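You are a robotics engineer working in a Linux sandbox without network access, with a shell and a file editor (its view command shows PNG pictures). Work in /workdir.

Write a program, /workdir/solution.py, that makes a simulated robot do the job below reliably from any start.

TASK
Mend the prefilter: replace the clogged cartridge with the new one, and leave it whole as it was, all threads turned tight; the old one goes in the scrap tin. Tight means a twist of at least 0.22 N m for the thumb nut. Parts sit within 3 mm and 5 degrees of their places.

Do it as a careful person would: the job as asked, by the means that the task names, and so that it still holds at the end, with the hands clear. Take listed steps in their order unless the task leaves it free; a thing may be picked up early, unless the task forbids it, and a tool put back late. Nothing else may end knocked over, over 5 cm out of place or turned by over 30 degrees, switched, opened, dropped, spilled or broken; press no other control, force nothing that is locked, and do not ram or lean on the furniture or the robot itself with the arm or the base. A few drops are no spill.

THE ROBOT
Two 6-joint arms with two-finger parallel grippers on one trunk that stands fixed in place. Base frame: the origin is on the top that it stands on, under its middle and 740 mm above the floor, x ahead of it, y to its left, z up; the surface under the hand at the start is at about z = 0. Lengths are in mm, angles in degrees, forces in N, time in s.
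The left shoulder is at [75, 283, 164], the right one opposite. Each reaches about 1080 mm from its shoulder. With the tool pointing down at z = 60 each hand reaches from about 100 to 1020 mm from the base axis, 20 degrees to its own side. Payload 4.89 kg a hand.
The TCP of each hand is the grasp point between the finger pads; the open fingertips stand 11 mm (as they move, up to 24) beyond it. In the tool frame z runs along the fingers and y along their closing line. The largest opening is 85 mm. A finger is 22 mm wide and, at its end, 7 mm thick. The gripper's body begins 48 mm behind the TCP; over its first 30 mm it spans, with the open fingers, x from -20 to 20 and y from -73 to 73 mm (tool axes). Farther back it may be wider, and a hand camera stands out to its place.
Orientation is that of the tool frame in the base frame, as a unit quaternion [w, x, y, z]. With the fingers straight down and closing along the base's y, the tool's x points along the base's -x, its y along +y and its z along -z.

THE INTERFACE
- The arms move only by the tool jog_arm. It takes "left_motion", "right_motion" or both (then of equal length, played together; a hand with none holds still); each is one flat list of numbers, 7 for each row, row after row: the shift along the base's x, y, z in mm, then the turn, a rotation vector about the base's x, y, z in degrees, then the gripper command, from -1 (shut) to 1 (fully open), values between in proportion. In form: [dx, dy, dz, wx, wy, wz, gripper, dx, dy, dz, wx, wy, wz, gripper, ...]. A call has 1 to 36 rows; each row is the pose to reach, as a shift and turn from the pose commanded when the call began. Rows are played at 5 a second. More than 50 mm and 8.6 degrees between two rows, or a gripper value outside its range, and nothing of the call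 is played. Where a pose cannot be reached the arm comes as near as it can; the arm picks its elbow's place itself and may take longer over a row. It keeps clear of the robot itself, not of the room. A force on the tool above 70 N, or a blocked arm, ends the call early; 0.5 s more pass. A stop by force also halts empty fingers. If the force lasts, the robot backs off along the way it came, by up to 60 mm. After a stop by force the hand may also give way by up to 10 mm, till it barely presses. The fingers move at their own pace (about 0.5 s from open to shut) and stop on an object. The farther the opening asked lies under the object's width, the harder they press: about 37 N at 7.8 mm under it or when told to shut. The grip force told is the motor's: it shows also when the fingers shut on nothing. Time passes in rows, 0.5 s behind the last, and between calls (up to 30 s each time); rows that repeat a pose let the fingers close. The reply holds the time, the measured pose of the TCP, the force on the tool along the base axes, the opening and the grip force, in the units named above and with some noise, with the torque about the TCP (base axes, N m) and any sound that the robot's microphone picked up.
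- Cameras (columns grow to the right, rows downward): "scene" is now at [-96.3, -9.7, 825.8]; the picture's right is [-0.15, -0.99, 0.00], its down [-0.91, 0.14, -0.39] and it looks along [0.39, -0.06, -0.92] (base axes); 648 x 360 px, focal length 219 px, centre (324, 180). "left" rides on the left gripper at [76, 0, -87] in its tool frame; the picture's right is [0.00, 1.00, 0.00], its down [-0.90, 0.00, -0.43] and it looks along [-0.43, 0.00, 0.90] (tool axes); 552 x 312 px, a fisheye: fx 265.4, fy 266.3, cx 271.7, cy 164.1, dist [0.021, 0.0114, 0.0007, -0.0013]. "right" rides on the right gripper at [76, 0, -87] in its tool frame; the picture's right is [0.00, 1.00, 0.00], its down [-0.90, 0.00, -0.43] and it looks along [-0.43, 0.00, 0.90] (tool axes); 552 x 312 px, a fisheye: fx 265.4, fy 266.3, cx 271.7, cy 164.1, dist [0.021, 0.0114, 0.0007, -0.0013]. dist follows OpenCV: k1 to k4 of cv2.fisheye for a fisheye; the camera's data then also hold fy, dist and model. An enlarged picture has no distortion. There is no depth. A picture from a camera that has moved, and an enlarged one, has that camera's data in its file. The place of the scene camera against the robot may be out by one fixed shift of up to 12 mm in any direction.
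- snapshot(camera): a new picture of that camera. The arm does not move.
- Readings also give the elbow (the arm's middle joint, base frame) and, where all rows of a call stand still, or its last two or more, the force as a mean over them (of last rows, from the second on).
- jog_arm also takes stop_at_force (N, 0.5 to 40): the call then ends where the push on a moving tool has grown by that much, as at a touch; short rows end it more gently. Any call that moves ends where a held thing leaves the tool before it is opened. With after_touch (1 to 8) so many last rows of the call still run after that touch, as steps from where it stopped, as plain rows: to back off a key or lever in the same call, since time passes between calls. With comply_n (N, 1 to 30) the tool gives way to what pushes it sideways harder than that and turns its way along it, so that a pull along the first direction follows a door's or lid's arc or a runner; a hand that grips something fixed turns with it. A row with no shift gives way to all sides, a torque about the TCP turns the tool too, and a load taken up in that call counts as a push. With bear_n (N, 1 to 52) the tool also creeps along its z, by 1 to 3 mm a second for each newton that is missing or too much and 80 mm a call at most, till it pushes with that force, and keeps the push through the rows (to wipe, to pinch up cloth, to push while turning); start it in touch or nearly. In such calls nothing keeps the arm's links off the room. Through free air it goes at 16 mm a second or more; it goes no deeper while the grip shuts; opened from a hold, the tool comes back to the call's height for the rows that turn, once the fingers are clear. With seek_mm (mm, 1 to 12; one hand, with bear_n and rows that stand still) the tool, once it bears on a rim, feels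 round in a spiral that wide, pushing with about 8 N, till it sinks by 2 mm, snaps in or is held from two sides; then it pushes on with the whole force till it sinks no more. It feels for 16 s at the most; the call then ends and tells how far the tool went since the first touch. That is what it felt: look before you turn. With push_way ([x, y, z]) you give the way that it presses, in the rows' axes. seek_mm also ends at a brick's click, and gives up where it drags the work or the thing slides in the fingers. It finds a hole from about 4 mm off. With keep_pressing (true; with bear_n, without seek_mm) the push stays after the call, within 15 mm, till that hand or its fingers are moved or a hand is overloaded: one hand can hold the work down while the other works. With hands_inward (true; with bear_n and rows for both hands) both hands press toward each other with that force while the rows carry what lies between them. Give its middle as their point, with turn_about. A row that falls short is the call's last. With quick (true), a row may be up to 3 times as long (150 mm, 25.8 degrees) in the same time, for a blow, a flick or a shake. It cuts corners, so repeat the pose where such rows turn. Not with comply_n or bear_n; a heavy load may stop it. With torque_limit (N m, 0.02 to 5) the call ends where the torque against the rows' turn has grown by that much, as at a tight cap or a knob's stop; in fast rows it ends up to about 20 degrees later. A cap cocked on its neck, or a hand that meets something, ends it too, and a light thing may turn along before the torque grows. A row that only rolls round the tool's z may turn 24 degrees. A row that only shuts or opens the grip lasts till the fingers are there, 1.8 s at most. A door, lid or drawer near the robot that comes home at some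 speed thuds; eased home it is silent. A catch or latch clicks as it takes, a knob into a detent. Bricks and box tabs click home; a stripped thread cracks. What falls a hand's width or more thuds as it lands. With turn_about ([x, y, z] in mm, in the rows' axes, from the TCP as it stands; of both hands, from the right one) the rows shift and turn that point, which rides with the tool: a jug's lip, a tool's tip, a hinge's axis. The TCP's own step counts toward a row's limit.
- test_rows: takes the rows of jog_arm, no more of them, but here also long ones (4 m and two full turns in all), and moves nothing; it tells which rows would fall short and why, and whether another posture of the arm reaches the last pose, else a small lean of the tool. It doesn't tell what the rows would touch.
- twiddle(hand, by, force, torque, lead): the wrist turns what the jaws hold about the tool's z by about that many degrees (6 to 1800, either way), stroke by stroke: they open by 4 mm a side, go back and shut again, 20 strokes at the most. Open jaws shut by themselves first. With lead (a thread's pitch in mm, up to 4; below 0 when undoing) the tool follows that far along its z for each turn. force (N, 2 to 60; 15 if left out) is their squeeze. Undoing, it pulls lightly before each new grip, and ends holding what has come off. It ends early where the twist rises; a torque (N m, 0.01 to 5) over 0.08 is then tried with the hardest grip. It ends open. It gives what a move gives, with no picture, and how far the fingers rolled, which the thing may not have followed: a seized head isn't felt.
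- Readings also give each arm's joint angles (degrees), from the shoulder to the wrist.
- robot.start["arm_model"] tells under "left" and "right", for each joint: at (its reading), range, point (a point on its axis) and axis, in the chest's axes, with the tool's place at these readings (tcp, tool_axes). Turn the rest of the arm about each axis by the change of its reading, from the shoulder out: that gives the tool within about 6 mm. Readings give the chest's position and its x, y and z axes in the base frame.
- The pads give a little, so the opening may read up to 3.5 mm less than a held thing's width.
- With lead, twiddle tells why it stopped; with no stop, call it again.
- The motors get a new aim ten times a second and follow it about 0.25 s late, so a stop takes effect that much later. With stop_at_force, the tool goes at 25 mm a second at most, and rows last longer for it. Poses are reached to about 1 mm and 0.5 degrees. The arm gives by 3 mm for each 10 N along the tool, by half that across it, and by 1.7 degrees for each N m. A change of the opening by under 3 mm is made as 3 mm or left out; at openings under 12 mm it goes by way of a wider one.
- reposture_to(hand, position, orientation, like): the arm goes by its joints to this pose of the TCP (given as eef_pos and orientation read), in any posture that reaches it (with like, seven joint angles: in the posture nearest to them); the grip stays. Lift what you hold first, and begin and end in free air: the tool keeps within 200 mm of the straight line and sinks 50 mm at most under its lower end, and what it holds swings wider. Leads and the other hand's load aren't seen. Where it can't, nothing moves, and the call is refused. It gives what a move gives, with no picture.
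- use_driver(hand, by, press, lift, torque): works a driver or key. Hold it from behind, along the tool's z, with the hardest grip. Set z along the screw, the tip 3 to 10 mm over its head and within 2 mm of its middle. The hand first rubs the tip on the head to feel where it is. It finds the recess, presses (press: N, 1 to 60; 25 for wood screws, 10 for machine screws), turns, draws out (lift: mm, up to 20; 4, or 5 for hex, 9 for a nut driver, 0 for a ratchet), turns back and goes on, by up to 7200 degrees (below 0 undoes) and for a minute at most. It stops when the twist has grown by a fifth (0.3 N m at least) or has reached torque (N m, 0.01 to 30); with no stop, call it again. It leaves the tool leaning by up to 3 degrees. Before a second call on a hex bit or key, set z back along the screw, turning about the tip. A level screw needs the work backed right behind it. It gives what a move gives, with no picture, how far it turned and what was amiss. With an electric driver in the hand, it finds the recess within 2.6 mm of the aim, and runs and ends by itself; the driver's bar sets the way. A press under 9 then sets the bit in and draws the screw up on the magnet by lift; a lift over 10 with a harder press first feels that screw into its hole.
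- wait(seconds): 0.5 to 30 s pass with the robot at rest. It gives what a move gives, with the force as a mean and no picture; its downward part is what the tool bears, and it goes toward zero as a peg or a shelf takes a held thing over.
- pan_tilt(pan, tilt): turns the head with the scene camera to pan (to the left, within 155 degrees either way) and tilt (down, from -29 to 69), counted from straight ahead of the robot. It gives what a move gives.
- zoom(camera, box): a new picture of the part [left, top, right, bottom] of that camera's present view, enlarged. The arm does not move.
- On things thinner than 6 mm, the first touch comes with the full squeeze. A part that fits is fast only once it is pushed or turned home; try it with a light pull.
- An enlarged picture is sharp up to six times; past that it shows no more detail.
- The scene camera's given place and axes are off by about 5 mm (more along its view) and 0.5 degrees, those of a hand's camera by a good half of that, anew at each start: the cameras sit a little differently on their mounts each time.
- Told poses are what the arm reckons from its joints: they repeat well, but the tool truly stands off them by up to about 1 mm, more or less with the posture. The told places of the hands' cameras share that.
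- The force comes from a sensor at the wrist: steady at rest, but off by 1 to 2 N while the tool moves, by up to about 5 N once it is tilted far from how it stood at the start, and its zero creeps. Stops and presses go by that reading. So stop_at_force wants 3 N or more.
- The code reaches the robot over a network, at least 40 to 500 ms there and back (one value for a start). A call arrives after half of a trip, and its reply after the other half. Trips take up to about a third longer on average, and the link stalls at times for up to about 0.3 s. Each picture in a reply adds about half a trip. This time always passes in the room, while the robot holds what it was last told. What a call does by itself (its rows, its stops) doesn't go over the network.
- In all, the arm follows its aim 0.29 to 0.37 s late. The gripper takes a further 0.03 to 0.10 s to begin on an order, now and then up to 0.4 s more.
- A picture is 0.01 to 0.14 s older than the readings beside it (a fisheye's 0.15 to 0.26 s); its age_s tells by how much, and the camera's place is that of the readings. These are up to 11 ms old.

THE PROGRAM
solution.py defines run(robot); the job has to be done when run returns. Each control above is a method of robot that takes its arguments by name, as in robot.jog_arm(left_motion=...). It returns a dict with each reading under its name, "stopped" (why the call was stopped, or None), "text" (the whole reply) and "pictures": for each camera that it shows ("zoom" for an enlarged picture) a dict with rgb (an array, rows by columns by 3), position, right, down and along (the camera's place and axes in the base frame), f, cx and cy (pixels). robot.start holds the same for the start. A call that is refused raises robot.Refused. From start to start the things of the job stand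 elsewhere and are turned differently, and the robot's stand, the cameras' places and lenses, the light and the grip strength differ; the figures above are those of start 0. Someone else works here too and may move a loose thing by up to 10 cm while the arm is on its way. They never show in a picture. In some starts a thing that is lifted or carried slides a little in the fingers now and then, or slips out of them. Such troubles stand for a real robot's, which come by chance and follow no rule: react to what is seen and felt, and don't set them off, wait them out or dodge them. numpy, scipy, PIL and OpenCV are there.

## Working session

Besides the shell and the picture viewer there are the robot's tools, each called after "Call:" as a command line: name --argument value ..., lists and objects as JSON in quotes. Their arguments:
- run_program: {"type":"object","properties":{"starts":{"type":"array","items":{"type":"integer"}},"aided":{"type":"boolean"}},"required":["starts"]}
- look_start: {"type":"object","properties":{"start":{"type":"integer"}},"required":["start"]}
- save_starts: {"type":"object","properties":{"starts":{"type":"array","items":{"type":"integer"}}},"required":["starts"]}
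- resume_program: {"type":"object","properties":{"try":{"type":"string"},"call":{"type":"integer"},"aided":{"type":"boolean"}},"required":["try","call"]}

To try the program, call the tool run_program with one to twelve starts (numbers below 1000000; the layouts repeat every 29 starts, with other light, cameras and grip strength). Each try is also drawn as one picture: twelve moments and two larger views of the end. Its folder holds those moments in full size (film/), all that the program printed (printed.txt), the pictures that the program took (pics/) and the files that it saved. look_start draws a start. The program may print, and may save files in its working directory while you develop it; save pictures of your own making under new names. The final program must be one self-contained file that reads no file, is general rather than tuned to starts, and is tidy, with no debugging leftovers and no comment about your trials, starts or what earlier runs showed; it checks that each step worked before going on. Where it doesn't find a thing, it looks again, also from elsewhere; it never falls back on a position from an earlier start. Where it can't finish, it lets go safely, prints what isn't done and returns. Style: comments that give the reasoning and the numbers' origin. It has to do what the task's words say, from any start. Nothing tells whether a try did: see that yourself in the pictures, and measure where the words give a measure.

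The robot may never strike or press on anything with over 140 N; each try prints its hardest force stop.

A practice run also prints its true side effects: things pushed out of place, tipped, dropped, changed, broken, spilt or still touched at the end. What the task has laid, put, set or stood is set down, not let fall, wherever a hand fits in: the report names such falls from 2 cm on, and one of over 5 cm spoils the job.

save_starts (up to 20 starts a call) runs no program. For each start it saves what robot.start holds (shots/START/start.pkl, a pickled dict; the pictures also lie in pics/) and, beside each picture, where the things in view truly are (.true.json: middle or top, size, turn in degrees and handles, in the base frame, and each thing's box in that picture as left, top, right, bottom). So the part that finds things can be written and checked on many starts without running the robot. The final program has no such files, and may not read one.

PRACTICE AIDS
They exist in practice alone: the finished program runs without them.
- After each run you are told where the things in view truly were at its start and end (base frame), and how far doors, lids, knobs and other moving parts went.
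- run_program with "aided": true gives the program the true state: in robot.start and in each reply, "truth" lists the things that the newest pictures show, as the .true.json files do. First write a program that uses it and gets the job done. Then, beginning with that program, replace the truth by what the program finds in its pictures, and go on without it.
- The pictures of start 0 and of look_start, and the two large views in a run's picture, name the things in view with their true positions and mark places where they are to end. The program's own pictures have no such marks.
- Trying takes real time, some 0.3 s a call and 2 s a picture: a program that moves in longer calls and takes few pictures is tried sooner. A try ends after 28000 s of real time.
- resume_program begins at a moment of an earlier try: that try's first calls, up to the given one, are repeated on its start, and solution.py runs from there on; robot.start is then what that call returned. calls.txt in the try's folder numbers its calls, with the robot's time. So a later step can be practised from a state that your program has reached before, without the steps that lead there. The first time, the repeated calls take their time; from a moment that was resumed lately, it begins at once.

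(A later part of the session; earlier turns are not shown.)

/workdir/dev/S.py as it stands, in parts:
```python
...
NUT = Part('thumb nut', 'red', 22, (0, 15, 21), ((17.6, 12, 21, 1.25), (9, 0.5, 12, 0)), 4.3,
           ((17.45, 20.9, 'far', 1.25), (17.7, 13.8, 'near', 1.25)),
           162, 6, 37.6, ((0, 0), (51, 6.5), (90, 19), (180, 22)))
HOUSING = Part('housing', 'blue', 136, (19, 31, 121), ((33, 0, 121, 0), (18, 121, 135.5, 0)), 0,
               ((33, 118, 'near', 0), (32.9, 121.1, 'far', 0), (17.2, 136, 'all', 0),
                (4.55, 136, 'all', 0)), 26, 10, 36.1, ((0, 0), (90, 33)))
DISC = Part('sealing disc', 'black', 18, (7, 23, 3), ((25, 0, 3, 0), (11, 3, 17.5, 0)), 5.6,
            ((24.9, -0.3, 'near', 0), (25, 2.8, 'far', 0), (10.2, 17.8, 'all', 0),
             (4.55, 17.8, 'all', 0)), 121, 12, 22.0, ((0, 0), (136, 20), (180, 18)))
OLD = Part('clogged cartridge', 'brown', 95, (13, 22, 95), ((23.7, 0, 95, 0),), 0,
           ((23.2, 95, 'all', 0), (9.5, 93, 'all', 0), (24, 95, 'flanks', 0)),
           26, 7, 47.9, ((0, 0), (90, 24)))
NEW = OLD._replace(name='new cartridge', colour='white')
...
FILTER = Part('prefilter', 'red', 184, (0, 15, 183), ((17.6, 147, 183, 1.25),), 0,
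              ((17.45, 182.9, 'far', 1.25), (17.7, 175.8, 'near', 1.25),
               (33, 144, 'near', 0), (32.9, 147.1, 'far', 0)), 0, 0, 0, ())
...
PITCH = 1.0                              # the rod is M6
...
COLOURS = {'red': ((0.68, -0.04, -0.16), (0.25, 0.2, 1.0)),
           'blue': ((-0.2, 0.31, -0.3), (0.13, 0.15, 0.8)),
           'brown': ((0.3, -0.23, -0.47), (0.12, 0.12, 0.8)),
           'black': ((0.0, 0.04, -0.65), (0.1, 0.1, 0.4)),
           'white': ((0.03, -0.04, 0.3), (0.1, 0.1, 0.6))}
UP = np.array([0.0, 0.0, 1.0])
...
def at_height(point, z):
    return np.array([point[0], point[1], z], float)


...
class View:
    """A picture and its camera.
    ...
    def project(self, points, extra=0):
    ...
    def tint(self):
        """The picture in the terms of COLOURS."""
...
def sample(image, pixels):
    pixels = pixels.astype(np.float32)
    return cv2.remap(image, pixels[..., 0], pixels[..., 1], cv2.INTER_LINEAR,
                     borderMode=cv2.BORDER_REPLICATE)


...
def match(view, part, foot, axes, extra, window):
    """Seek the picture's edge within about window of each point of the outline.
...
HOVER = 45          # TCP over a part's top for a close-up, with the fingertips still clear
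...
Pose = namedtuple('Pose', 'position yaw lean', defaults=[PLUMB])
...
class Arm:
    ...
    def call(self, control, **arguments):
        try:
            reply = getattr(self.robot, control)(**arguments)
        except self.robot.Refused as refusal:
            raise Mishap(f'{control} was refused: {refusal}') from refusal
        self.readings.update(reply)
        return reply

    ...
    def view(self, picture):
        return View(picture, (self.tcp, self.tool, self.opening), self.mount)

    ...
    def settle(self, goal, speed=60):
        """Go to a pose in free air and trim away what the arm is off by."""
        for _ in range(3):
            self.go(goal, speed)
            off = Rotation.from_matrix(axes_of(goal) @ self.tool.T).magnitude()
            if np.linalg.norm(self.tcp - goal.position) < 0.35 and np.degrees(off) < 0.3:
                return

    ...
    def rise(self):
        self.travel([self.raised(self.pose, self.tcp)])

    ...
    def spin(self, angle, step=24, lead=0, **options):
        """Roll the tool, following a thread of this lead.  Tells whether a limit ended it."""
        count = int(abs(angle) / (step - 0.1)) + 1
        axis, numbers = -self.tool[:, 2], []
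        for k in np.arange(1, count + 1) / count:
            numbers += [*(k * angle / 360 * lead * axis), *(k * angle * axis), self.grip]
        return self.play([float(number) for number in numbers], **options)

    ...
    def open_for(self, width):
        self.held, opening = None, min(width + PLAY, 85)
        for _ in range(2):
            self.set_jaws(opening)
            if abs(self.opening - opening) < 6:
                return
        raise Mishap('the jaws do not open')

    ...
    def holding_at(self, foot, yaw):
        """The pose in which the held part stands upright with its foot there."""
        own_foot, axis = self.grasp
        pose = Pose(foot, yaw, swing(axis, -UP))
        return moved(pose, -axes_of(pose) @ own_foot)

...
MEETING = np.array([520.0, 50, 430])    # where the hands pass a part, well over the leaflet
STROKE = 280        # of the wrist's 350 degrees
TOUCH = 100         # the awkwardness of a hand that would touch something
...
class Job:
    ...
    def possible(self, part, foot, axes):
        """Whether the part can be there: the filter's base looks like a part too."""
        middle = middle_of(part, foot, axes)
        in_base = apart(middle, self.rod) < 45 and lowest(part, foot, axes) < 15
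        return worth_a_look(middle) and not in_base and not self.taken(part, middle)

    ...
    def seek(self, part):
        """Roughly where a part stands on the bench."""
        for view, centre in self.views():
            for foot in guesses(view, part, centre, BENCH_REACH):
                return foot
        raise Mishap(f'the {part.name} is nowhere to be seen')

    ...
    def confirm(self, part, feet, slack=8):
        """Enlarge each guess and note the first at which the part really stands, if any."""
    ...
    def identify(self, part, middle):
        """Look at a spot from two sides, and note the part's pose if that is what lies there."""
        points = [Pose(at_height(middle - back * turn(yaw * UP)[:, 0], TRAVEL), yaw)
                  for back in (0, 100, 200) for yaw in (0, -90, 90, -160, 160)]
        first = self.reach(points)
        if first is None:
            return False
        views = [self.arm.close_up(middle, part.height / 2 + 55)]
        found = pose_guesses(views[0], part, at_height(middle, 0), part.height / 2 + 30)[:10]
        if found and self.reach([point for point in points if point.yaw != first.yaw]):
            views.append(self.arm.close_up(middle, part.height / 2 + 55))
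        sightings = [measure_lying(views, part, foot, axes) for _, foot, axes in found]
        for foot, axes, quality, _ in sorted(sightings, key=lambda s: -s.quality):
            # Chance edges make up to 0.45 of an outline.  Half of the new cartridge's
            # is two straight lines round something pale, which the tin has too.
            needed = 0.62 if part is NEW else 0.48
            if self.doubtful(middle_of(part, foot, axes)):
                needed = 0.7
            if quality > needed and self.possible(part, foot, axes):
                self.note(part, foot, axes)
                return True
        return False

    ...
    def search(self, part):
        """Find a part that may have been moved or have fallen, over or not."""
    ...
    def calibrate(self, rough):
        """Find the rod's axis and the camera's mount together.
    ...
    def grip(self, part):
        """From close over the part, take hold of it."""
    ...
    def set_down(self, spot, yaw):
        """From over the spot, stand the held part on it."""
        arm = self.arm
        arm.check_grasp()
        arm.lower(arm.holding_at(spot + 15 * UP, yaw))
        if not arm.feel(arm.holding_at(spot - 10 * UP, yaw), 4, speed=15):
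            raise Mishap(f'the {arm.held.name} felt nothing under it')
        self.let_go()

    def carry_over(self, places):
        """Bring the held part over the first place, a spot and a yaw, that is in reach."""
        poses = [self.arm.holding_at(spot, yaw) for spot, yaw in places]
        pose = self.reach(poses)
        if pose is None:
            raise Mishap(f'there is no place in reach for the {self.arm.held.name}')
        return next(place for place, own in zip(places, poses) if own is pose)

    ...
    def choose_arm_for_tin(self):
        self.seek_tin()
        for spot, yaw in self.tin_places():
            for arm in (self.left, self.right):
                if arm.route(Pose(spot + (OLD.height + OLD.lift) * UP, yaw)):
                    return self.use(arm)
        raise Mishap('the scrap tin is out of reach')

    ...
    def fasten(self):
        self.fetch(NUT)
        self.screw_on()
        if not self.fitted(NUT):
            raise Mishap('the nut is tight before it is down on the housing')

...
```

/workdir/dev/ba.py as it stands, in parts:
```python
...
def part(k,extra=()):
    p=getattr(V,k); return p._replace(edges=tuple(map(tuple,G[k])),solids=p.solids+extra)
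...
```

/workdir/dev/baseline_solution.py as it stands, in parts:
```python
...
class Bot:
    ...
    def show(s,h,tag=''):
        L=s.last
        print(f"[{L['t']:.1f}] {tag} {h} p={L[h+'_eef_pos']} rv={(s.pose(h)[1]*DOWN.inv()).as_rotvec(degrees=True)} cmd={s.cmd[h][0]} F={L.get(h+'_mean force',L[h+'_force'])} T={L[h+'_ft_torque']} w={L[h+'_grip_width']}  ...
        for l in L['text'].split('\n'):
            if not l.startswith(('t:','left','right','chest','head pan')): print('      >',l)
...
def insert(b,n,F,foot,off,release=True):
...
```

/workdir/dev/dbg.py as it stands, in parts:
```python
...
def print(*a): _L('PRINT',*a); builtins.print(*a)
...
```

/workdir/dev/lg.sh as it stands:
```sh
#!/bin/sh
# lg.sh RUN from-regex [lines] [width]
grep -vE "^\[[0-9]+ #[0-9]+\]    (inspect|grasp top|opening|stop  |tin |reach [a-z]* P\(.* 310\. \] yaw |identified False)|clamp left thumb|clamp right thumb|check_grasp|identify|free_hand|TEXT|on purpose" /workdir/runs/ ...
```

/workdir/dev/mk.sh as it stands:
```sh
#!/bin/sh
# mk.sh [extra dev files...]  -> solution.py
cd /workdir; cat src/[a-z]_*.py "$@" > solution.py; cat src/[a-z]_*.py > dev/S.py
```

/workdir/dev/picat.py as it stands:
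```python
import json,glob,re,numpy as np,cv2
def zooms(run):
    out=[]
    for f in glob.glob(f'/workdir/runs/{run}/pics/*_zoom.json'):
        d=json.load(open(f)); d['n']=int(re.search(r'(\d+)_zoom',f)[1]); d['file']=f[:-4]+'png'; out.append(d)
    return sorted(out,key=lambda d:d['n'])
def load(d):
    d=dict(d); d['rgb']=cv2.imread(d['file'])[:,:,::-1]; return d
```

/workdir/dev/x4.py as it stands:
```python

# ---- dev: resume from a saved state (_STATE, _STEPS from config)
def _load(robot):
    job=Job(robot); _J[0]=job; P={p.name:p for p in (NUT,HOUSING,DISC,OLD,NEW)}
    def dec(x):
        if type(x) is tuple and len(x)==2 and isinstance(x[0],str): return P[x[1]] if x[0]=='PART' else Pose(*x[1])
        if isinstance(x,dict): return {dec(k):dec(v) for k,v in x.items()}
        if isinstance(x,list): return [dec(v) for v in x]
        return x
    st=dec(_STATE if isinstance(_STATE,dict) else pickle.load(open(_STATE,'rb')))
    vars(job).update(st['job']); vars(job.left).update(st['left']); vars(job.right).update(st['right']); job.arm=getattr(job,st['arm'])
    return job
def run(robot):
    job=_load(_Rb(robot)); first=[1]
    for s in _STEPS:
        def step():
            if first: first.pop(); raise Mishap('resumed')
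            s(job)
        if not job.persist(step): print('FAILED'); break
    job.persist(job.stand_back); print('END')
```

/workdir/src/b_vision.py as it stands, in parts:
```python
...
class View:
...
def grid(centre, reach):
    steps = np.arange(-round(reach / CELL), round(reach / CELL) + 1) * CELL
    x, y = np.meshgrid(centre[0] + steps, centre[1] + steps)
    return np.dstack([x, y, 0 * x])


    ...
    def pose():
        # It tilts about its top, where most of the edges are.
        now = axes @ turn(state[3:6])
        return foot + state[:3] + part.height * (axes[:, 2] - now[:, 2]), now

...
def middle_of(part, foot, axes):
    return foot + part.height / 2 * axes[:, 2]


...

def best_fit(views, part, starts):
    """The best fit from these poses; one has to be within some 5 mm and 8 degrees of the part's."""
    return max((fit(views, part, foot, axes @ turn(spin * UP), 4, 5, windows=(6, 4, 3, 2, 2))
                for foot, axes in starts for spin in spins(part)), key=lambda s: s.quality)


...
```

```bash
cd /workdir && dev/lg.sh 040_start256 "clear_up" 22 200; ls runs/040_start248/pics | grep -c true; cat runs/040_start248/pics/$(ls runs/040_start248/pics | grep zoom.json | tail -1) | head -c 700; echo; grep -n "identify" runs/040_start248/log.txt | head -3; grep -l "dropped" runs/*/printed.txt | head
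```

```text
[751 #392] clear_up left
[753 #394] discard left
[764 #398] reach left P([ 350.5 -151.6 106. ] yaw 0 lean 0) 0 of 19
[773 #404] grip left clogged cartridge
[784 #411] clamp left clogged cartridge 47.9
[787 #412] scrap left
[792 #414] reach left P([ 351. -173. 105.7] yaw 0 lean 0) 0 of 75
[792 #415] set_down left [ 351. -173. 4.] 0
[808 #422] SAVED 456
[815 #424] PRINT The prefilter is mended.
0
{"position": [435.1, 24.7, 397.2], "right": [1.0, 0.0038, -0.0026], "down": [0.0046, -0.9013, 0.4332], "along": [-0.0007, -0.4332, -0.9013], "f": 1507.1, "cx": 274.0, "cy": 671.2, "age_s": 0.174}
65:[351 #168] identify left housing [240.  -24.5  68. ]
115:[539 #242] identify left new cartridge [169.5 -74.   47.5]
121:[559 #246] identify left new cartridge [ 189.5 -102.9   24. ]
runs/026_start0/printed.txt
runs/027_start1/printed.txt
runs/027_start2/printed.txt
runs/027_start3/printed.txt
runs/027_start4/printed.txt
runs/027_start5/printed.txt
runs/027_start6/printed.txt
runs/029_start1/printed.txt
runs/029_start2/printed.txt
runs/029_start3/printed.txt
```

```bash
cd /workdir; ls runs/040_start256
```

```text
calls.txt
film
film.png
log.txt
pics
printed.txt
solution.py
state_201.pkl
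state_233.pkl
state_456.pkl
```

```bash
cd /workdir && cat > dev/colchk.py <<'EOF'
import sys,re,glob,os,pickle; sys.path.insert(0,'/workdir/dev')
from picat import *
import S
from S import *
P={p.name:p for p in (NUT,HOUSING,DISC,OLD,NEW)}
out=[]
for d in sorted(glob.glob('/workdir/runs/0[34]*_start*')):
    run=os.path.basename(d)
    if not os.path.exists(d+'/log.txt'): continue
    L=open(d+'/log.txt').read().split('\n')
    if not any('identified' in l for l in L) or any('resumed' in l for l in L): continue
    zt=[float(l.split()[1]) for l in open(d+'/calls.txt') if 'zoom' in l and l.split()[0].isdigit()]
    z=zooms(run)
    if len(zt)!=len(z): print('skip',run,len(zt),len(z)); continue
    for l in L:
        m=re.match(r'\[(\d+) #\d+\] identify \w+ ([a-z ]+) \[',l)
        if m: t0=int(m[1]); part=P[m[2]]
        m=re.match(r'\[(\d+) #\d+\]    identified (\w+) \| \[([^\]]*)\] t(\d+) q([\d.]+)',l)
        if m and float(m[5])>0.45:
            t1=int(m[1]); mid=np.array(m[3].split(),float)
            tr=re.search(r'\(\[([^\]]*)\]',l); tr=np.array(tr[1].split(','),float)
            vs=[zz for t,zz in zip(zt,z) if t0<t<=t1+0.6][-2:]
            tints=[]
            for zz in vs:
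                v=View(load(zz)); r=part.solids[0][0]*0.6
                pts=mid+r*np.array(list(product((-1,-.5,0,.5,1),(-1,-.5,0,.5,1),(0,))))
                px=v.project(pts); v.hand=(1,1,1); tints.append(sample(v.tint(),px[None])[0])
            out.append((run,part.name,m[2],float(m[5]),int(m[4]),np.linalg.norm(mid-tr),tints))
pickle.dump(out,open('/tmp/col.pkl','wb')); print(len(out))
EOF
python dev/colchk.py && python - <<'EOF'
import pickle,sys,numpy as np
sys.path.insert(0,'/workdir/dev'); from S import *
np.set_printoptions(precision=2,suppress=True,linewidth=200)
P={p.name:p for p in (NUT,HOUSING,DISC,OLD,NEW)}
out=pickle.load(open('/tmp/col.pkl','rb'))
for name in P:
    for good in (True,False):
        rows=[]
        for run,n,ok,q,t,dist,tints in out:
            if n==name and (dist<12)==good and tints:
                mean,sp=COLOURS[P[n].colour]
                lk=[np.exp(-.5*(((x-mean)/sp)**2).sum(1)).mean() for x in tints]
                rows.append((round(float(np.mean(lk)),2),q,ok[0]))
        rows.sort()
        print(name,good,len(rows),rows[:14] if good else rows[-14:])
EOF
```

```text
286
thumb nut True 48 [(0.5, 0.78, 'T'), (0.5, 0.8, 'T'), (0.51, 0.82, 'T'), (0.51, 0.84, 'T'), (0.54, 0.79, 'T'), (0.54, 0.84, 'T'), (0.57, 0.77, 'T'), (0.57, 0.78, 'T'), (0.62, 0.75, 'T'), (0.62, 0.77, 'T'), (0.62, 0.77, 'T'), (0.63, 0.76, 'T'), (0.68, 0.7, 'T'), (0.72, 0.73, 'T')]
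thumb nut False 20 [(0.12, 0.54, 'T'), (0.12, 0.57, 'F'), (0.13, 0.5, 'F'), (0.13, 0.51, 'T'), (0.13, 0.57, 'F'), (0.13, 0.6, 'F'), (0.13, 0.61, 'F'), (0.16, 0.47, 'F'), (0.16, 0.5, 'F'), (0.19, 0.46, 'F'), (0.19, 0.52, 'F'), (0.19, 0.52, 'F'), (0.22, 0.48, 'F'), (0.29, 0.46, 'F')]
housing True 30 [(0.1, 0.54, 'T'), (0.1, 0.72, 'T'), (0.1, 0.75, 'T'), (0.1, 0.78, 'T'), (0.11, 0.63, 'T'), (0.11, 0.66, 'T'), (0.11, 0.69, 'T'), (0.11, 0.73, 'T'), (0.11, 0.74, 'T'), (0.11, 0.79, 'T'), (0.11, 0.79, 'T'), (0.12, 0.59, 'T'), (0.12, 0.68, 'T'), (0.12, 0.68, 'T')]
housing False 25 [(0.11, 0.73, 'T'), (0.12, 0.47, 'F'), (0.13, 0.54, 'T'), (0.14, 0.48, 'F'), (0.17, 0.46, 'F'), (0.19, 0.47, 'F'), (0.23, 0.47, 'F'), (0.25, 0.5, 'F'), (0.31, 0.48, 'F'), (0.36, 0.47, 'F'), (0.39, 0.48, 'T'), (0.39, 0.51, 'F'), (0.41, 0.62, 'T'), (0.47, 0.5, 'T')]
sealing disc True 41 [(0.56, 0.78, 'T'), (0.79, 0.72, 'T'), (0.8, 0.85, 'T'), (0.84, 0.81, 'T'), (0.85, 0.77, 'T'), (0.85, 0.77, 'T'), (0.85, 0.78, 'T'), (0.85, 0.78, 'T'), (0.85, 0.79, 'T'), (0.85, 0.79, 'T'), (0.85, 0.79, 'T'), (0.85, 0.85, 'T'), (0.86, 0.76, 'T'), (0.86, 0.78, 'T')]
sealing disc False 5 [(0.09, 0.5, 'T'), (0.11, 0.46, 'F'), (0.11, 0.47, 'F'), (0.12, 0.46, 'F'), (0.16, 0.48, 'F')]
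clogged cartridge True 50 [(0.53, 0.86, 'T'), (0.58, 0.79, 'T'), (0.58, 0.82, 'T'), (0.59, 0.81, 'T'), (0.67, 0.79, 'T'), (0.71, 0.84, 'T'), (0.72, 0.84, 'T'), (0.73, 0.84, 'T'), (0.75, 0.86, 'T'), (0.76, 0.83, 'T'), (0.78, 0.66, 'T'), (0.78, 0.76, 'T'), (0.78, 0.87, 'T'), (0.79, 0.81, 'T')]
clogged cartridge False 5 [(0.36, 0.48, 'T'), (0.45, 0.75, 'T'), (0.47, 0.75, 'T'), (0.83, 0.57, 'T'), (0.86, 0.52, 'T')]
new cartridge True 51 [(0.69, 0.84, 'T'), (0.71, 0.76, 'T'), (0.73, 0.75, 'T'), (0.73, 0.81, 'T'), (0.73, 0.83, 'T'), (0.73, 0.83, 'T'), (0.75, 0.83, 'T'), (0.76, 0.84, 'T'), (0.77, 0.84, 'T'), (0.79, 0.75, 'T'), (0.79, 0.81, 'T'), (0.8, 0.81, 'T'), (0.8, 0.82, 'T'), (0.8, 0.84, 'T')]
new cartridge False 11 [(0.21, 0.46, 'F'), (0.49, 0.57, 'F'), (0.59, 0.52, 'F'), (0.59, 0.55, 'F'), (0.66, 0.51, 'F'), (0.7, 0.51, 'F'), (0.71, 0.53, 'F'), (0.71, 0.8, 'T'), (0.72, 0.52, 'F'), (0.78, 0.55, 'F'), (0.86, 0.49, 'F')]
```

```bash
cd /workdir && python - <<'EOF'
from dev.sub import *
sub(B, '''def best_fit(views, part, starts):''', '''def shows_colour(views, part, foot, axes):
    """Whether the part's colour is there too.  The housing's clear wall has none to show."""
    patch = middle_of(part, foot, axes) + grid((0, 0), 0.6 * part.solids[0][0])
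    likeness = np.mean([sample(view.likeness(part.colour), view.project(patch)) for view in views])
    # The likest two colours, brown and red, are taken for each other by about 0.2.
    return part is HOUSING or likeness > 0.33


def best_fit(views, part, starts):''')
sub(D, """            if quality > needed and self.possible(part, foot, axes):
""", """            there = quality > needed and shows_colour(views, part, foot, axes)
            if there and self.possible(part, foot, axes):
""")
sub(D, """        poses = [self.arm.holding_at(spot, yaw) for spot, yaw in places]
""", """        poses = [self.arm.holding_at(spot - FEEL * UP, yaw) for spot, yaw in places]
""")
sub(D, "arm.holding_at(spot - 10 * UP, yaw), 4, speed=15)", "arm.holding_at(spot - FEEL * UP, yaw), 4, speed=15)")
sub(D, "Pose(spot + (OLD.height + OLD.lift) * UP, yaw)", "Pose(spot + (OLD.height + OLD.lift - FEEL) * UP, yaw)")
sub(D, "STROKE = 280 ", "FEEL = 10           # how far under its expected place a part feels for the bench\nSTROKE = 280 ")
EOF
cat > dev/c4.py <<'EOF'
_STATE='/workdir/runs/040_start248/state_448.pkl'
_STEPS=[lambda j:j.fasten()]
EOF
dev/mk.sh dev/dbg.py dev/c4.py dev/x4.py
```

```text
(no output)
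```

Call:
resume_program --try "040_start248" --call 448 --aided true

```text
start 248: the program ran to its end; ended at 1385 s after 189 calls; force stops 0; side effects: none; picture: runs/041_start248/film.png
truly, at the start (base frame, mm): new cartridge middle [123.0, 30.0, 48.0], turned -175.0 degrees; sealing disc middle [340.0, 120.0, 130.0], turned -90.0 degrees; filter housing middle [340.0, 120.0, 94.0], turned -90.0 degrees; thumb nut middle [340.0, 120.0, 173.0], turned -90.0 degrees; clogged cartridge middle [340.0, 120.0, 74.0], turned -90.0 degrees; scrap top [418.0, -70.0, 4.0], turned 7.0 degrees; leaflet middle [656.0, 61.0, 133.0], turned -90.0 degrees; scrap tin middle [418.0, -70.0, 18.0], turned 7.0 degrees
truly, at the end (base frame, mm): 
Mishap: resumed.
END
```

```bash
cd /workdir && dev/lg.sh 041_start248 "resumed" 40 200 | grep -v "reach"; grep "inspect thumb" runs/041_start248/log.txt | tail -1
```

```text
[946 #2] PRINT Mishap: resumed.
[946 #2] SAVED 2
[951 #4] search left thumb nut
[951 #4] look_on_rod left thumb nut
[959 #9] on rod False [339.8 120. 0. ] (0.4259858162361369, 18.450889686142645) None
[1089 #48] identified True | [331.3 487.4 11. ] t180 q0.73 | [326. 486. 15.] t38 q0.56 | [330.9 491. 13.4] t51 q0.54 None
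[1089 #48] fasten left
[1089 #48] search left thumb nut
[1104 #52] identified True | [331. 487.2 11. ] t180 q0.73 | [331.6 483.3 13.4] t51 q0.58 | [330.7 487.6 11. ] t0 q0.58 None
[1104 #52] grip_askew left thumb nut
[1137 #60] check_swivel left
[1137 #61] swivel mid [331.5 486.6 202.5] tilt 176 skew 176 q 0.65 None
[1137 #61] hand_over left
[1149 #63] check_swivel left
[1149 #64] swivel mid [512.8 35.1 428.5] tilt 90 skew 176 q 0.67 None
[1183 #77] screw_on right
[1183 #77] start_thread right
[1215 #93] grip right thumb nut
[1356 #143] stop stopped in row 19 (right hand): the torque grew by the amount asked; the commanded pose is now the measured one {'torque_limit': 0.14} [341.3 120.2 189.9] yaw -8.8 [2.0, 3.7, 0.0] Non
[1356 #143] tighten right
[1372 #150] stop stopped in row 10 (right hand): the torque grew by the amount asked; the commanded pose is now the measured one {'torque_limit': 0.5} [341. 120.2 189.9] yaw 84.5 [0.5, 1.1, 0.2] None
[1374 #151] tight True yaw 76.0 None
[1378 #154] SAVED 186
[1385 #156] PRINT END
[1378 #154]    inspect thumb nut exp [341.  120.5 161.8] -> [341.1 120.5 162.1] dtilt 0.0 q 0.98 spin 1.2 
```

```bash
cd /workdir && dev/mk.sh && awk 'length>100' solution.py | wc -l && grep -nE "truth|open\(|pickle|_L\(|dev only|start[0-9]" solution.py; python -c "import solution" && cp solution.py old/final_a.py
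```

```text
0
```

Call:
run_program --starts '[1000,1001,1002,1003,1004,1005,1006,1007,1008,1009,1010,1011]'

```text
start 1000: the program ran to its end; ended at 788 s after 425 calls; force stops 0; side effects: none; picture: runs/042_start1000/film.png
truly, at the start (base frame, mm): new cartridge middle [402.0, -134.0, 48.0], turned -44.0 degrees; sealing disc middle [340.0, 20.0, 130.0], turned -90.0 degrees; filter housing middle [340.0, 20.0, 94.0], turned -90.0 degrees; thumb nut middle [340.0, 20.0, 173.0], turned -90.0 degrees; clogged cartridge middle [340.0, 20.0, 74.0], turned -90.0 degrees; scrap top [224.0, -314.0, 4.0], turned -61.0 degrees; leaflet middle [591.0, -23.0, 133.0], turned -96.0 degrees
truly, at the end (base frame, mm): new cartridge middle [340.0, 20.0, 74.0], turned -44.0 degrees; sealing disc middle [340.0, 20.0, 130.0], turned -90.0 degrees; filter housing middle [340.0, 19.0, 94.0], turned -91.0 degrees; thumb nut middle [340.0, 20.0, 173.0], turned -40.0 degrees; clogged cartridge middle [223.0, -316.0, 52.0], turned -90.0 degrees; scrap top [224.0, -314.0, 4.0], turned -61.0 degrees
The prefilter is mended.

start 1001: the program ran to its end; ended at 734 s after 422 calls; force stops 0; side effects: none; picture: runs/042_start1001/film.png
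truly, at the start (base frame, mm): new cartridge middle [399.0, -120.0, 48.0], turned -16.0 degrees; sealing disc middle [340.0, 20.0, 130.0], turned -90.0 degrees; filter housing middle [340.0, 20.0, 94.0], turned -90.0 degrees; thumb nut middle [340.0, 20.0, 173.0], turned -90.0 degrees; clogged cartridge middle [340.0, 20.0, 74.0], turned -90.0 degrees; scrap top [368.0, -309.0, 4.0], turned -56.0 degrees; leaflet middle [636.0, -39.0, 133.0], turned -79.0 degrees
truly, at the end (base frame, mm): new cartridge middle [339.0, 20.0, 74.0], turned -17.0 degrees; sealing disc middle [339.0, 20.0, 130.0], turned -90.0 degrees; filter housing middle [340.0, 21.0, 94.0], turned -91.0 degrees; thumb nut middle [340.0, 20.0, 173.0], turned -30.0 degrees; clogged cartridge middle [365.0, -308.0, 52.0], turned -89.0 degrees; scrap top [368.0, -309.0, 4.0], turned -56.0 degrees
The prefilter is mended.

start 1002: the program ran to its end; ended at 780 s after 422 calls; force stops 0; side effects: none; picture: runs/042_start1002/film.png
truly, at the start (base frame, mm): new cartridge middle [123.0, 30.0, 48.0], turned -175.0 degrees; sealing disc middle [340.0, 120.0, 130.0], turned -90.0 degrees; filter housing middle [340.0, 120.0, 94.0], turned -90.0 degrees; thumb nut middle [340.0, 120.0, 173.0], turned -90.0 degrees; clogged cartridge middle [340.0, 120.0, 74.0], turned -90.0 degrees; scrap top [418.0, -70.0, 4.0], turned 7.0 degrees; scrap tin middle [418.0, -70.0, 18.0], turned 7.0 degrees; leaflet middle [656.0, 61.0, 133.0], turned -90.0 degrees
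truly, at the end (base frame, mm): new cartridge middle [340.0, 120.0, 74.0], turned -171.0 degrees; sealing disc middle [340.0, 119.0, 130.0], turned -90.0 degrees; filter housing middle [339.0, 120.0, 94.0], turned -87.0 degrees; thumb nut middle [340.0, 120.0, 173.0], turned -29.0 degrees; clogged cartridge middle [412.0, -73.0, 52.0], turned -90.0 degrees; scrap top [418.0, -70.0, 4.0], turned 7.0 degrees
The prefilter is mended.

start 1003: the program ran to its end; ended at 839 s after 420 calls; force stops 0; side effects: none; picture: runs/042_start1003/film.png
truly, at the start (base frame, mm): new cartridge middle [149.0, -56.0, 48.0], turned -118.0 degrees; sealing disc middle [290.0, 70.0, 130.0], turned -90.0 degrees; filter housing middle [290.0, 70.0, 94.0], turned -90.0 degrees; thumb nut middle [290.0, 70.0, 173.0], turned -90.0 degrees; clogged cartridge middle [290.0, 70.0, 74.0], turned -90.0 degrees; scrap top [236.0, -251.0, 4.0], turned -88.0 degrees; leaflet middle [511.0, -28.0, 133.0], turned -88.0 degrees
truly, at the end (base frame, mm): new cartridge middle [291.0, 69.0, 74.0], turned -118.0 degrees; sealing disc middle [290.0, 69.0, 130.0], turned -90.0 degrees; filter housing middle [289.0, 70.0, 94.0], turned -90.0 degrees; thumb nut middle [290.0, 70.0, 173.0], turned -33.0 degrees; clogged cartridge middle [232.0, -251.0, 52.0], turned -90.0 degrees; scrap top [236.0, -251.0, 4.0], turned -88.0 degrees
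The prefilter is mended.

start 1004: the program ran to its end; ended at 704 s after 416 calls; force stops 0; side effects: none; picture: runs/042_start1004/film.png
truly, at the start (base frame, mm): new cartridge middle [299.0, 3.0, 48.0], turned 95.0 degrees; sealing disc middle [340.0, 120.0, 130.0], turned -90.0 degrees; filter housing middle [340.0, 120.0, 94.0], turned -90.0 degrees; thumb nut middle [340.0, 120.0, 173.0], turned -90.0 degrees; clogged cartridge middle [340.0, 120.0, 74.0], turned -90.0 degrees; scrap top [352.0, -220.0, 4.0], turned -71.0 degrees; scrap tin middle [352.0, -220.0, 18.0], turned -71.0 degrees; leaflet middle [617.0, 110.0, 133.0], turned -102.0 degrees
truly, at the end (base frame, mm): new cartridge middle [340.0, 121.0, 74.0], turned 95.0 degrees; sealing disc middle [339.0, 120.0, 130.0], turned -91.0 degrees; filter housing middle [339.0, 120.0, 94.0], turned -91.0 degrees; thumb nut middle [340.0, 120.0, 173.0], turned -31.0 degrees; clogged cartridge middle [349.0, -224.0, 52.0], turned -89.0 degrees; scrap top [352.0, -220.0, 4.0], turned -71.0 degrees
The prefilter is mended.

start 1005: the program ran to its end; ended at 753 s after 419 calls; force stops 0; side effects: none; picture: runs/042_start1005/film.png
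truly, at the start (base frame, mm): new cartridge middle [448.0, 181.0, 48.0], turned -123.0 degrees; filter housing middle [340.0, 120.0, 94.0], turned -90.0 degrees; thumb nut middle [340.0, 120.0, 173.0], turned -90.0 degrees; clogged cartridge middle [340.0, 120.0, 74.0], turned -90.0 degrees; scrap top [319.0, -145.0, 4.0], turned -100.0 degrees
truly, at the end (base frame, mm): new cartridge middle [340.0, 120.0, 74.0], turned -123.0 degrees; sealing disc middle [339.0, 120.0, 130.0], turned -90.0 degrees; filter housing middle [340.0, 120.0, 94.0], turned -90.0 degrees; thumb nut middle [340.0, 120.0, 173.0], turned -34.0 degrees; clogged cartridge middle [317.0, -143.0, 52.0], turned -90.0 degrees; scrap top [319.0, -145.0, 4.0], turned -100.0 degrees
The prefilter is mended.

start 1006: the program ran to its end; ended at 744 s after 414 calls; force stops 0; side effects: none; picture: runs/042_start1006/film.png
truly, at the start (base frame, mm): new cartridge middle [258.0, 47.0, 48.0], turned 116.0 degrees; sealing disc middle [340.0, 120.0, 130.0], turned -90.0 degrees; filter housing middle [340.0, 120.0, 94.0], turned -90.0 degrees; thumb nut middle [340.0, 120.0, 173.0], turned -90.0 degrees; clogged cartridge middle [340.0, 120.0, 74.0], turned -90.0 degrees; scrap top [428.0, -69.0, 4.0], turned -62.0 degrees; leaflet middle [682.0, 201.0, 133.0], turned -89.0 degrees; scrap tin middle [428.0, -69.0, 18.0], turned -62.0 degrees
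truly, at the end (base frame, mm): new cartridge middle [340.0, 121.0, 74.0], turned 101.0 degrees; sealing disc middle [340.0, 120.0, 130.0], turned -91.0 degrees; filter housing middle [339.0, 120.0, 94.0], turned -90.0 degrees; thumb nut middle [340.0, 120.0, 173.0], turned -31.0 degrees; clogged cartridge middle [427.0, -68.0, 52.0], turned -90.0 degrees; scrap top [428.0, -69.0, 4.0], turned -62.0 degrees
The prefilter is mended.

start 1007: the program ran to its end; ended at 705 s after 420 calls; force stops 0; side effects: none; picture: runs/042_start1007/film.png
truly, at the start (base frame, mm): new cartridge middle [161.0, 101.0, 48.0], turned -24.0 degrees; sealing disc middle [290.0, 120.0, 130.0], turned -90.0 degrees; filter housing middle [290.0, 120.0, 94.0], turned -90.0 degrees; thumb nut middle [290.0, 120.0, 173.0], turned -90.0 degrees; clogged cartridge middle [290.0, 120.0, 74.0], turned -90.0 degrees; scrap top [346.0, -226.0, 4.0], turned -60.0 degrees; leaflet middle [594.0, 266.0, 133.0], turned -84.0 degrees; scrap tin middle [346.0, -226.0, 18.0], turned -60.0 degrees
truly, at the end (base frame, mm): new cartridge middle [290.0, 121.0, 74.0], turned -24.0 degrees; sealing disc middle [290.0, 120.0, 130.0], turned -90.0 degrees; filter housing middle [290.0, 121.0, 94.0], turned -90.0 degrees; thumb nut middle [290.0, 120.0, 173.0], turned -32.0 degrees; clogged cartridge middle [345.0, -228.0, 52.0], turned -89.0 degrees; scrap top [346.0, -226.0, 4.0], turned -60.0 degrees
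The prefilter is mended.

start 1008: the program ran to its end; ended at 746 s after 449 calls; force stops 0; side effects: none; picture: runs/042_start1008/film.png
truly, at the start (base frame, mm): new cartridge middle [265.0, -74.0, 48.0], turned 55.0 degrees; sealing disc middle [290.0, 120.0, 130.0], turned -90.0 degrees; filter housing middle [290.0, 120.0, 94.0], turned -90.0 degrees; thumb nut middle [290.0, 120.0, 173.0], turned -90.0 degrees; clogged cartridge middle [290.0, 120.0, 74.0], turned -90.0 degrees; scrap top [368.0, -228.0, 4.0], turned -93.0 degrees; leaflet middle [521.0, 272.0, 133.0], turned -82.0 degrees; scrap tin middle [368.0, -228.0, 18.0], turned -93.0 degrees
truly, at the end (base frame, mm): new cartridge middle [290.0, 121.0, 74.0], turned 57.0 degrees; sealing disc middle [290.0, 120.0, 130.0], turned -92.0 degrees; filter housing middle [290.0, 119.0, 94.0], turned -91.0 degrees; thumb nut middle [290.0, 120.0, 173.0], turned -36.0 degrees; clogged cartridge middle [364.0, -233.0, 52.0], turned -90.0 degrees; scrap top [368.0, -228.0, 4.0], turned -93.0 degrees; leaflet middle [521.0, 272.0, 133.0], turned -82.0 degrees
The prefilter is mended.

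start 1009: the program ran to its end; ended at 755 s after 432 calls; force stops 0; side effects: none; picture: runs/042_start1009/film.png
truly, at the start (base frame, mm): new cartridge middle [232.0, -25.0, 48.0], turned 103.0 degrees; sealing disc middle [340.0, 120.0, 130.0], turned -90.0 degrees; filter housing middle [340.0, 120.0, 94.0], turned -90.0 degrees; thumb nut middle [340.0, 120.0, 173.0], turned -90.0 degrees; clogged cartridge middle [340.0, 120.0, 74.0], turned -90.0 degrees; scrap top [302.0, -212.0, 4.0], turned -76.0 degrees; leaflet middle [569.0, 20.0, 133.0], turned -81.0 degrees; scrap tin middle [302.0, -212.0, 18.0], turned -76.0 degrees
truly, at the end (base frame, mm): new cartridge middle [341.0, 120.0, 74.0], turned 103.0 degrees; sealing disc middle [340.0, 119.0, 130.0], turned -89.0 degrees; filter housing middle [340.0, 120.0, 94.0], turned -90.0 degrees; thumb nut middle [340.0, 120.0, 173.0], turned -37.0 degrees; clogged cartridge middle [298.0, -215.0, 52.0], turned -90.0 degrees; scrap top [302.0, -212.0, 4.0], turned -76.0 degrees
The prefilter is mended.

start 1010: the program ran to its end; ended at 753 s after 457 calls; force stops 0; side effects: none; picture: runs/042_start1010/film.png
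truly, at the start (base frame, mm): new cartridge middle [259.0, -35.0, 48.0], turned -133.0 degrees; sealing disc middle [340.0, 70.0, 130.0], turned -90.0 degrees; filter housing middle [340.0, 70.0, 94.0], turned -90.0 degrees; thumb nut middle [340.0, 70.0, 173.0], turned -90.0 degrees; clogged cartridge middle [340.0, 70.0, 74.0], turned -90.0 degrees; scrap top [352.0, -173.0, 4.0], turned -91.0 degrees; leaflet middle [607.0, 84.0, 133.0], turned -104.0 degrees; scrap tin middle [352.0, -173.0, 18.0], turned -91.0 degrees
truly, at the end (base frame, mm): new cartridge middle [340.0, 71.0, 74.0], turned -133.0 degrees; sealing disc middle [340.0, 70.0, 130.0], turned -89.0 degrees; filter housing middle [340.0, 70.0, 94.0], turned -59.0 degrees; thumb nut middle [340.0, 70.0, 173.0], turned -30.0 degrees; clogged cartridge middle [351.0, -175.0, 52.0], turned -90.0 degrees; scrap top [352.0, -173.0, 4.0], turned -91.0 degrees
Mishap: the housing slipped out of the fingers.
The prefilter is mended.

start 1011: the program ran to its end; ended at 893 s after 475 calls; force stops 0; side effects: none; picture: runs/042_start1011/film.png
truly, at the start (base frame, mm): new cartridge middle [333.0, -173.0, 48.0], turned -127.0 degrees; sealing disc middle [340.0, 20.0, 130.0], turned -90.0 degrees; filter housing middle [340.0, 20.0, 94.0], turned -90.0 degrees; thumb nut middle [340.0, 20.0, 173.0], turned -90.0 degrees; clogged cartridge middle [340.0, 20.0, 74.0], turned -90.0 degrees; scrap top [131.0, -165.0, 4.0], turned -2.0 degrees; leaflet middle [643.0, 158.0, 133.0], turned -80.0 degrees
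truly, at the end (base frame, mm): new cartridge middle [340.0, 19.0, 74.0], turned -128.0 degrees; sealing disc middle [340.0, 19.0, 130.0], turned -83.0 degrees; filter housing middle [340.0, 20.0, 94.0], turned -89.0 degrees; thumb nut middle [340.0, 20.0, 173.0], turned -31.0 degrees; clogged cartridge middle [131.0, -165.0, 52.0], turned -90.0 degrees; scrap top [131.0, -165.0, 4.0], turned -2.0 degrees
Mishap: the housing slipped out of the fingers.
The prefilter is mended.
```

View /workdir/runs/042_start1011/film.png

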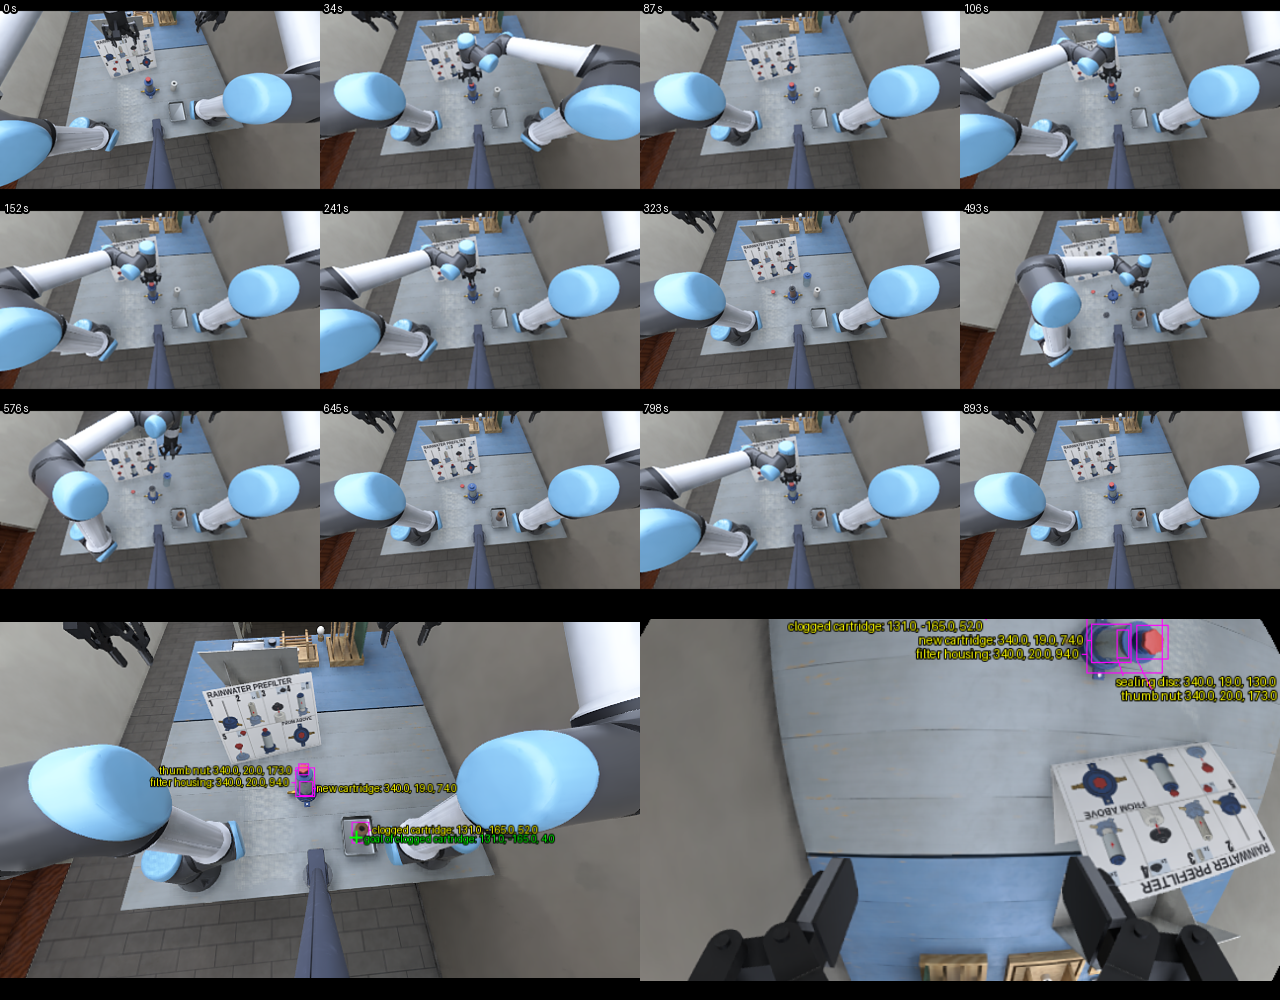

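```bash
cd /workdir && cat > dev/x6.py <<'EOF'

# ---- dev: measure how much twist the finished nut takes before it turns on
def run(robot):
    job = Job(robot); arm = job.arm
    job.calibrate(job.seek(FILTER))
    job.rod = arm.rod; job.places = {NUT: at_height(arm.rod, NUT.seat)}; job.tin = np.zeros(3), 0
    arm.settle(Pose(at_height(arm.rod, NUT.seat + NUT.height + HOVER), 0))
    arm.open_for(NUT.width); job.confirm(NUT, [job.places[NUT]]); job.grip(NUT)
    def read():
        r = arm.call('wait', seconds=0.5); z = r['left_ft_torque'][2]
        t = arm.call('snapshot', camera='left').get('truth') or []
        return z, next((x['yaw'] for x in t if x['name'] == 'thumb nut'), None)
    out = [(0, *read())]; y0 = arm.pose.yaw
    for _ in range(7):
        arm.spin(-1.5, step=1.5, lead=PITCH); out.append((round(arm.pose.yaw - y0, 1), *read()))
    print('tightening (hand turn, torque z, true nut yaw):', [tuple(map(lambda v: v if v is None else float(v), o)) for o in out])
EOF
dev/mk.sh dev/x6.py; tail -1 runs/042_start1002/calls.txt runs/042_start1010/calls.txt 2>/dev/null || for r in 1002 1010; do tail -n1 runs/042_start$r/calls.txt; done
```

```text
422 779.8 s jog_arm
457 752.9 s jog_arm
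```

Call:
resume_program --try "042_start1002" --call 422 --aided true

```text
start 1002: the program ran to its end; ended at 853 s after 57 calls; force stops 0; side effects: rf knob is still touched; picture: runs/043_start1002/film.png
truly, at the start (base frame, mm): new cartridge middle [123.0, 30.0, 48.0], turned -175.0 degrees; sealing disc middle [340.0, 120.0, 130.0], turned -90.0 degrees; filter housing middle [340.0, 120.0, 94.0], turned -90.0 degrees; thumb nut middle [340.0, 120.0, 173.0], turned -90.0 degrees; clogged cartridge middle [340.0, 120.0, 74.0], turned -90.0 degrees; scrap top [418.0, -70.0, 4.0], turned 7.0 degrees; scrap tin middle [418.0, -70.0, 18.0], turned 7.0 degrees; leaflet middle [656.0, 61.0, 133.0], turned -90.0 degrees
truly, at the end (base frame, mm): new cartridge middle [340.0, 120.0, 74.0], turned -171.0 degrees; sealing disc middle [340.0, 119.0, 130.0], turned -90.0 degrees; filter housing middle [339.0, 120.0, 94.0], turned -87.0 degrees; thumb nut middle [340.0, 120.0, 173.0], turned -34.0 degrees; clogged cartridge middle [412.0, -73.0, 52.0], turned -90.0 degrees; scrap top [418.0, -70.0, 4.0], turned 7.0 degrees; scrap tin middle [418.0, -70.0, 18.0], turned 7.0 degrees; leaflet middle [656.0, 61.0, 133.0], turned -90.0 degrees
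tightening (hand turn, torque z, true nut yaw): [(0.0, 0.08, -29.0), (-0.8, 0.04, -30.0), (-2.2, -0.14, -30.0), (-3.7, -0.01, -31.0), (-5.0, 0.47, -31.0), (-7.1, 0.54, -32.0), (-8.0, 0.63, -33.0), (-9.4, 0.0, -34.0)]
```

Call:
resume_program --try "042_start1010" --call 457 --aided true

```text
start 1010: the program ran to its end; ended at 818 s after 61 calls; force stops 0; side effects: rf knob is still touched; picture: runs/044_start1010/film.png
truly, at the start (base frame, mm): new cartridge middle [259.0, -35.0, 48.0], turned -133.0 degrees; sealing disc middle [340.0, 70.0, 130.0], turned -90.0 degrees; filter housing middle [340.0, 70.0, 94.0], turned -90.0 degrees; thumb nut middle [340.0, 70.0, 173.0], turned -90.0 degrees; clogged cartridge middle [340.0, 70.0, 74.0], turned -90.0 degrees; scrap top [352.0, -173.0, 4.0], turned -91.0 degrees; leaflet middle [607.0, 84.0, 133.0], turned -104.0 degrees; scrap tin middle [352.0, -173.0, 18.0], turned -91.0 degrees
truly, at the end (base frame, mm): new cartridge middle [340.0, 71.0, 74.0], turned -133.0 degrees; sealing disc middle [340.0, 70.0, 130.0], turned -89.0 degrees; filter housing middle [340.0, 70.0, 94.0], turned -59.0 degrees; thumb nut middle [340.0, 70.0, 173.0], turned -35.0 degrees; clogged cartridge middle [351.0, -175.0, 52.0], turned -90.0 degrees; scrap top [352.0, -173.0, 4.0], turned -91.0 degrees; leaflet middle [607.0, 84.0, 133.0], turned -104.0 degrees; scrap tin middle [352.0, -173.0, 18.0], turned -91.0 degrees
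tightening (hand turn, torque z, true nut yaw): [(0.0, 0.05, -30.0), (-0.6, -0.03, -30.0), (-2.1, 0.54, -30.0), (-3.4, 0.35, -31.0), (-5.0, 0.54, -32.0), (-6.5, 0.61, -33.0), (-8.0, 0.4, -34.0), (-9.5, 0.05, -35.0)]
```

```bash
cd /workdir && cmp dev/S.py old/final_a.py && echo "sources = final_a"; cmp -s solution.py old/final_a.py || echo "solution.py still holds the probe"
python - <<'EOF'
s=open('dev/x6.py').read()
i=s.index("    def read():")
s=s[:i]+'''    def read():
        z = [arm.call('wait', seconds=0.5)['left_ft_torque'][2] for _ in range(25)]
        t = arm.call('snapshot', camera='left').get('truth') or []
        return f"mean {np.mean(z):.2f} +-{np.std(z) / 5:.2f}, nut {next((x['yaw'] for x in t if x['name'] == 'thumb nut'), None)}"
    y0 = arm.pose.yaw; print('hand 0:', read())
    for _ in range(5):
        arm.spin(-2, step=2, lead=PITCH); print(f'hand {arm.pose.yaw - y0:.1f}:', read())
    arm.open_for(NUT.width); print('open:', read()); arm.rise()
'''
open('dev/x6.py','w').write(s)
EOF
dev/mk.sh dev/x6.py && python -c "import solution" && echo built
```

```text
sources = final_a
solution.py still holds the probe
built
```

Call:
resume_program --try "042_start1002" --call 422 --aided true

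```text
start 1002: the program ran to its end; ended at 1064 s after 227 calls; force stops 0; side effects: none; picture: runs/045_start1002/film.png
truly, at the start (base frame, mm): new cartridge middle [123.0, 30.0, 48.0], turned -175.0 degrees; sealing disc middle [340.0, 120.0, 130.0], turned -90.0 degrees; filter housing middle [340.0, 120.0, 94.0], turned -90.0 degrees; thumb nut middle [340.0, 120.0, 173.0], turned -90.0 degrees; clogged cartridge middle [340.0, 120.0, 74.0], turned -90.0 degrees; scrap top [418.0, -70.0, 4.0], turned 7.0 degrees; scrap tin middle [418.0, -70.0, 18.0], turned 7.0 degrees; leaflet middle [656.0, 61.0, 133.0], turned -90.0 degrees
truly, at the end (base frame, mm): new cartridge middle [340.0, 120.0, 74.0], turned -171.0 degrees; sealing disc middle [340.0, 119.0, 130.0], turned -90.0 degrees; filter housing middle [339.0, 120.0, 94.0], turned -87.0 degrees; thumb nut middle [340.0, 120.0, 173.0], turned -33.0 degrees; clogged cartridge middle [412.0, -73.0, 52.0], turned -90.0 degrees; scrap top [418.0, -70.0, 4.0], turned 7.0 degrees; scrap tin middle [418.0, -70.0, 18.0], turned 7.0 degrees; leaflet middle [656.0, 61.0, 133.0], turned -90.0 degrees
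hand 0: mean -0.05 +-0.06, nut -28.0
hand -1.0: mean 0.01 +-0.06, nut -29.0
hand -3.1: mean 0.23 +-0.05, nut -30.0
hand -5.2: mean 0.12 +-0.06, nut -31.0
hand -7.0: mean 0.07 +-0.06, nut -32.0
hand -8.9: mean 0.12 +-0.06, nut -33.0
open: mean 0.01 +-0.00, nut -33.0
```

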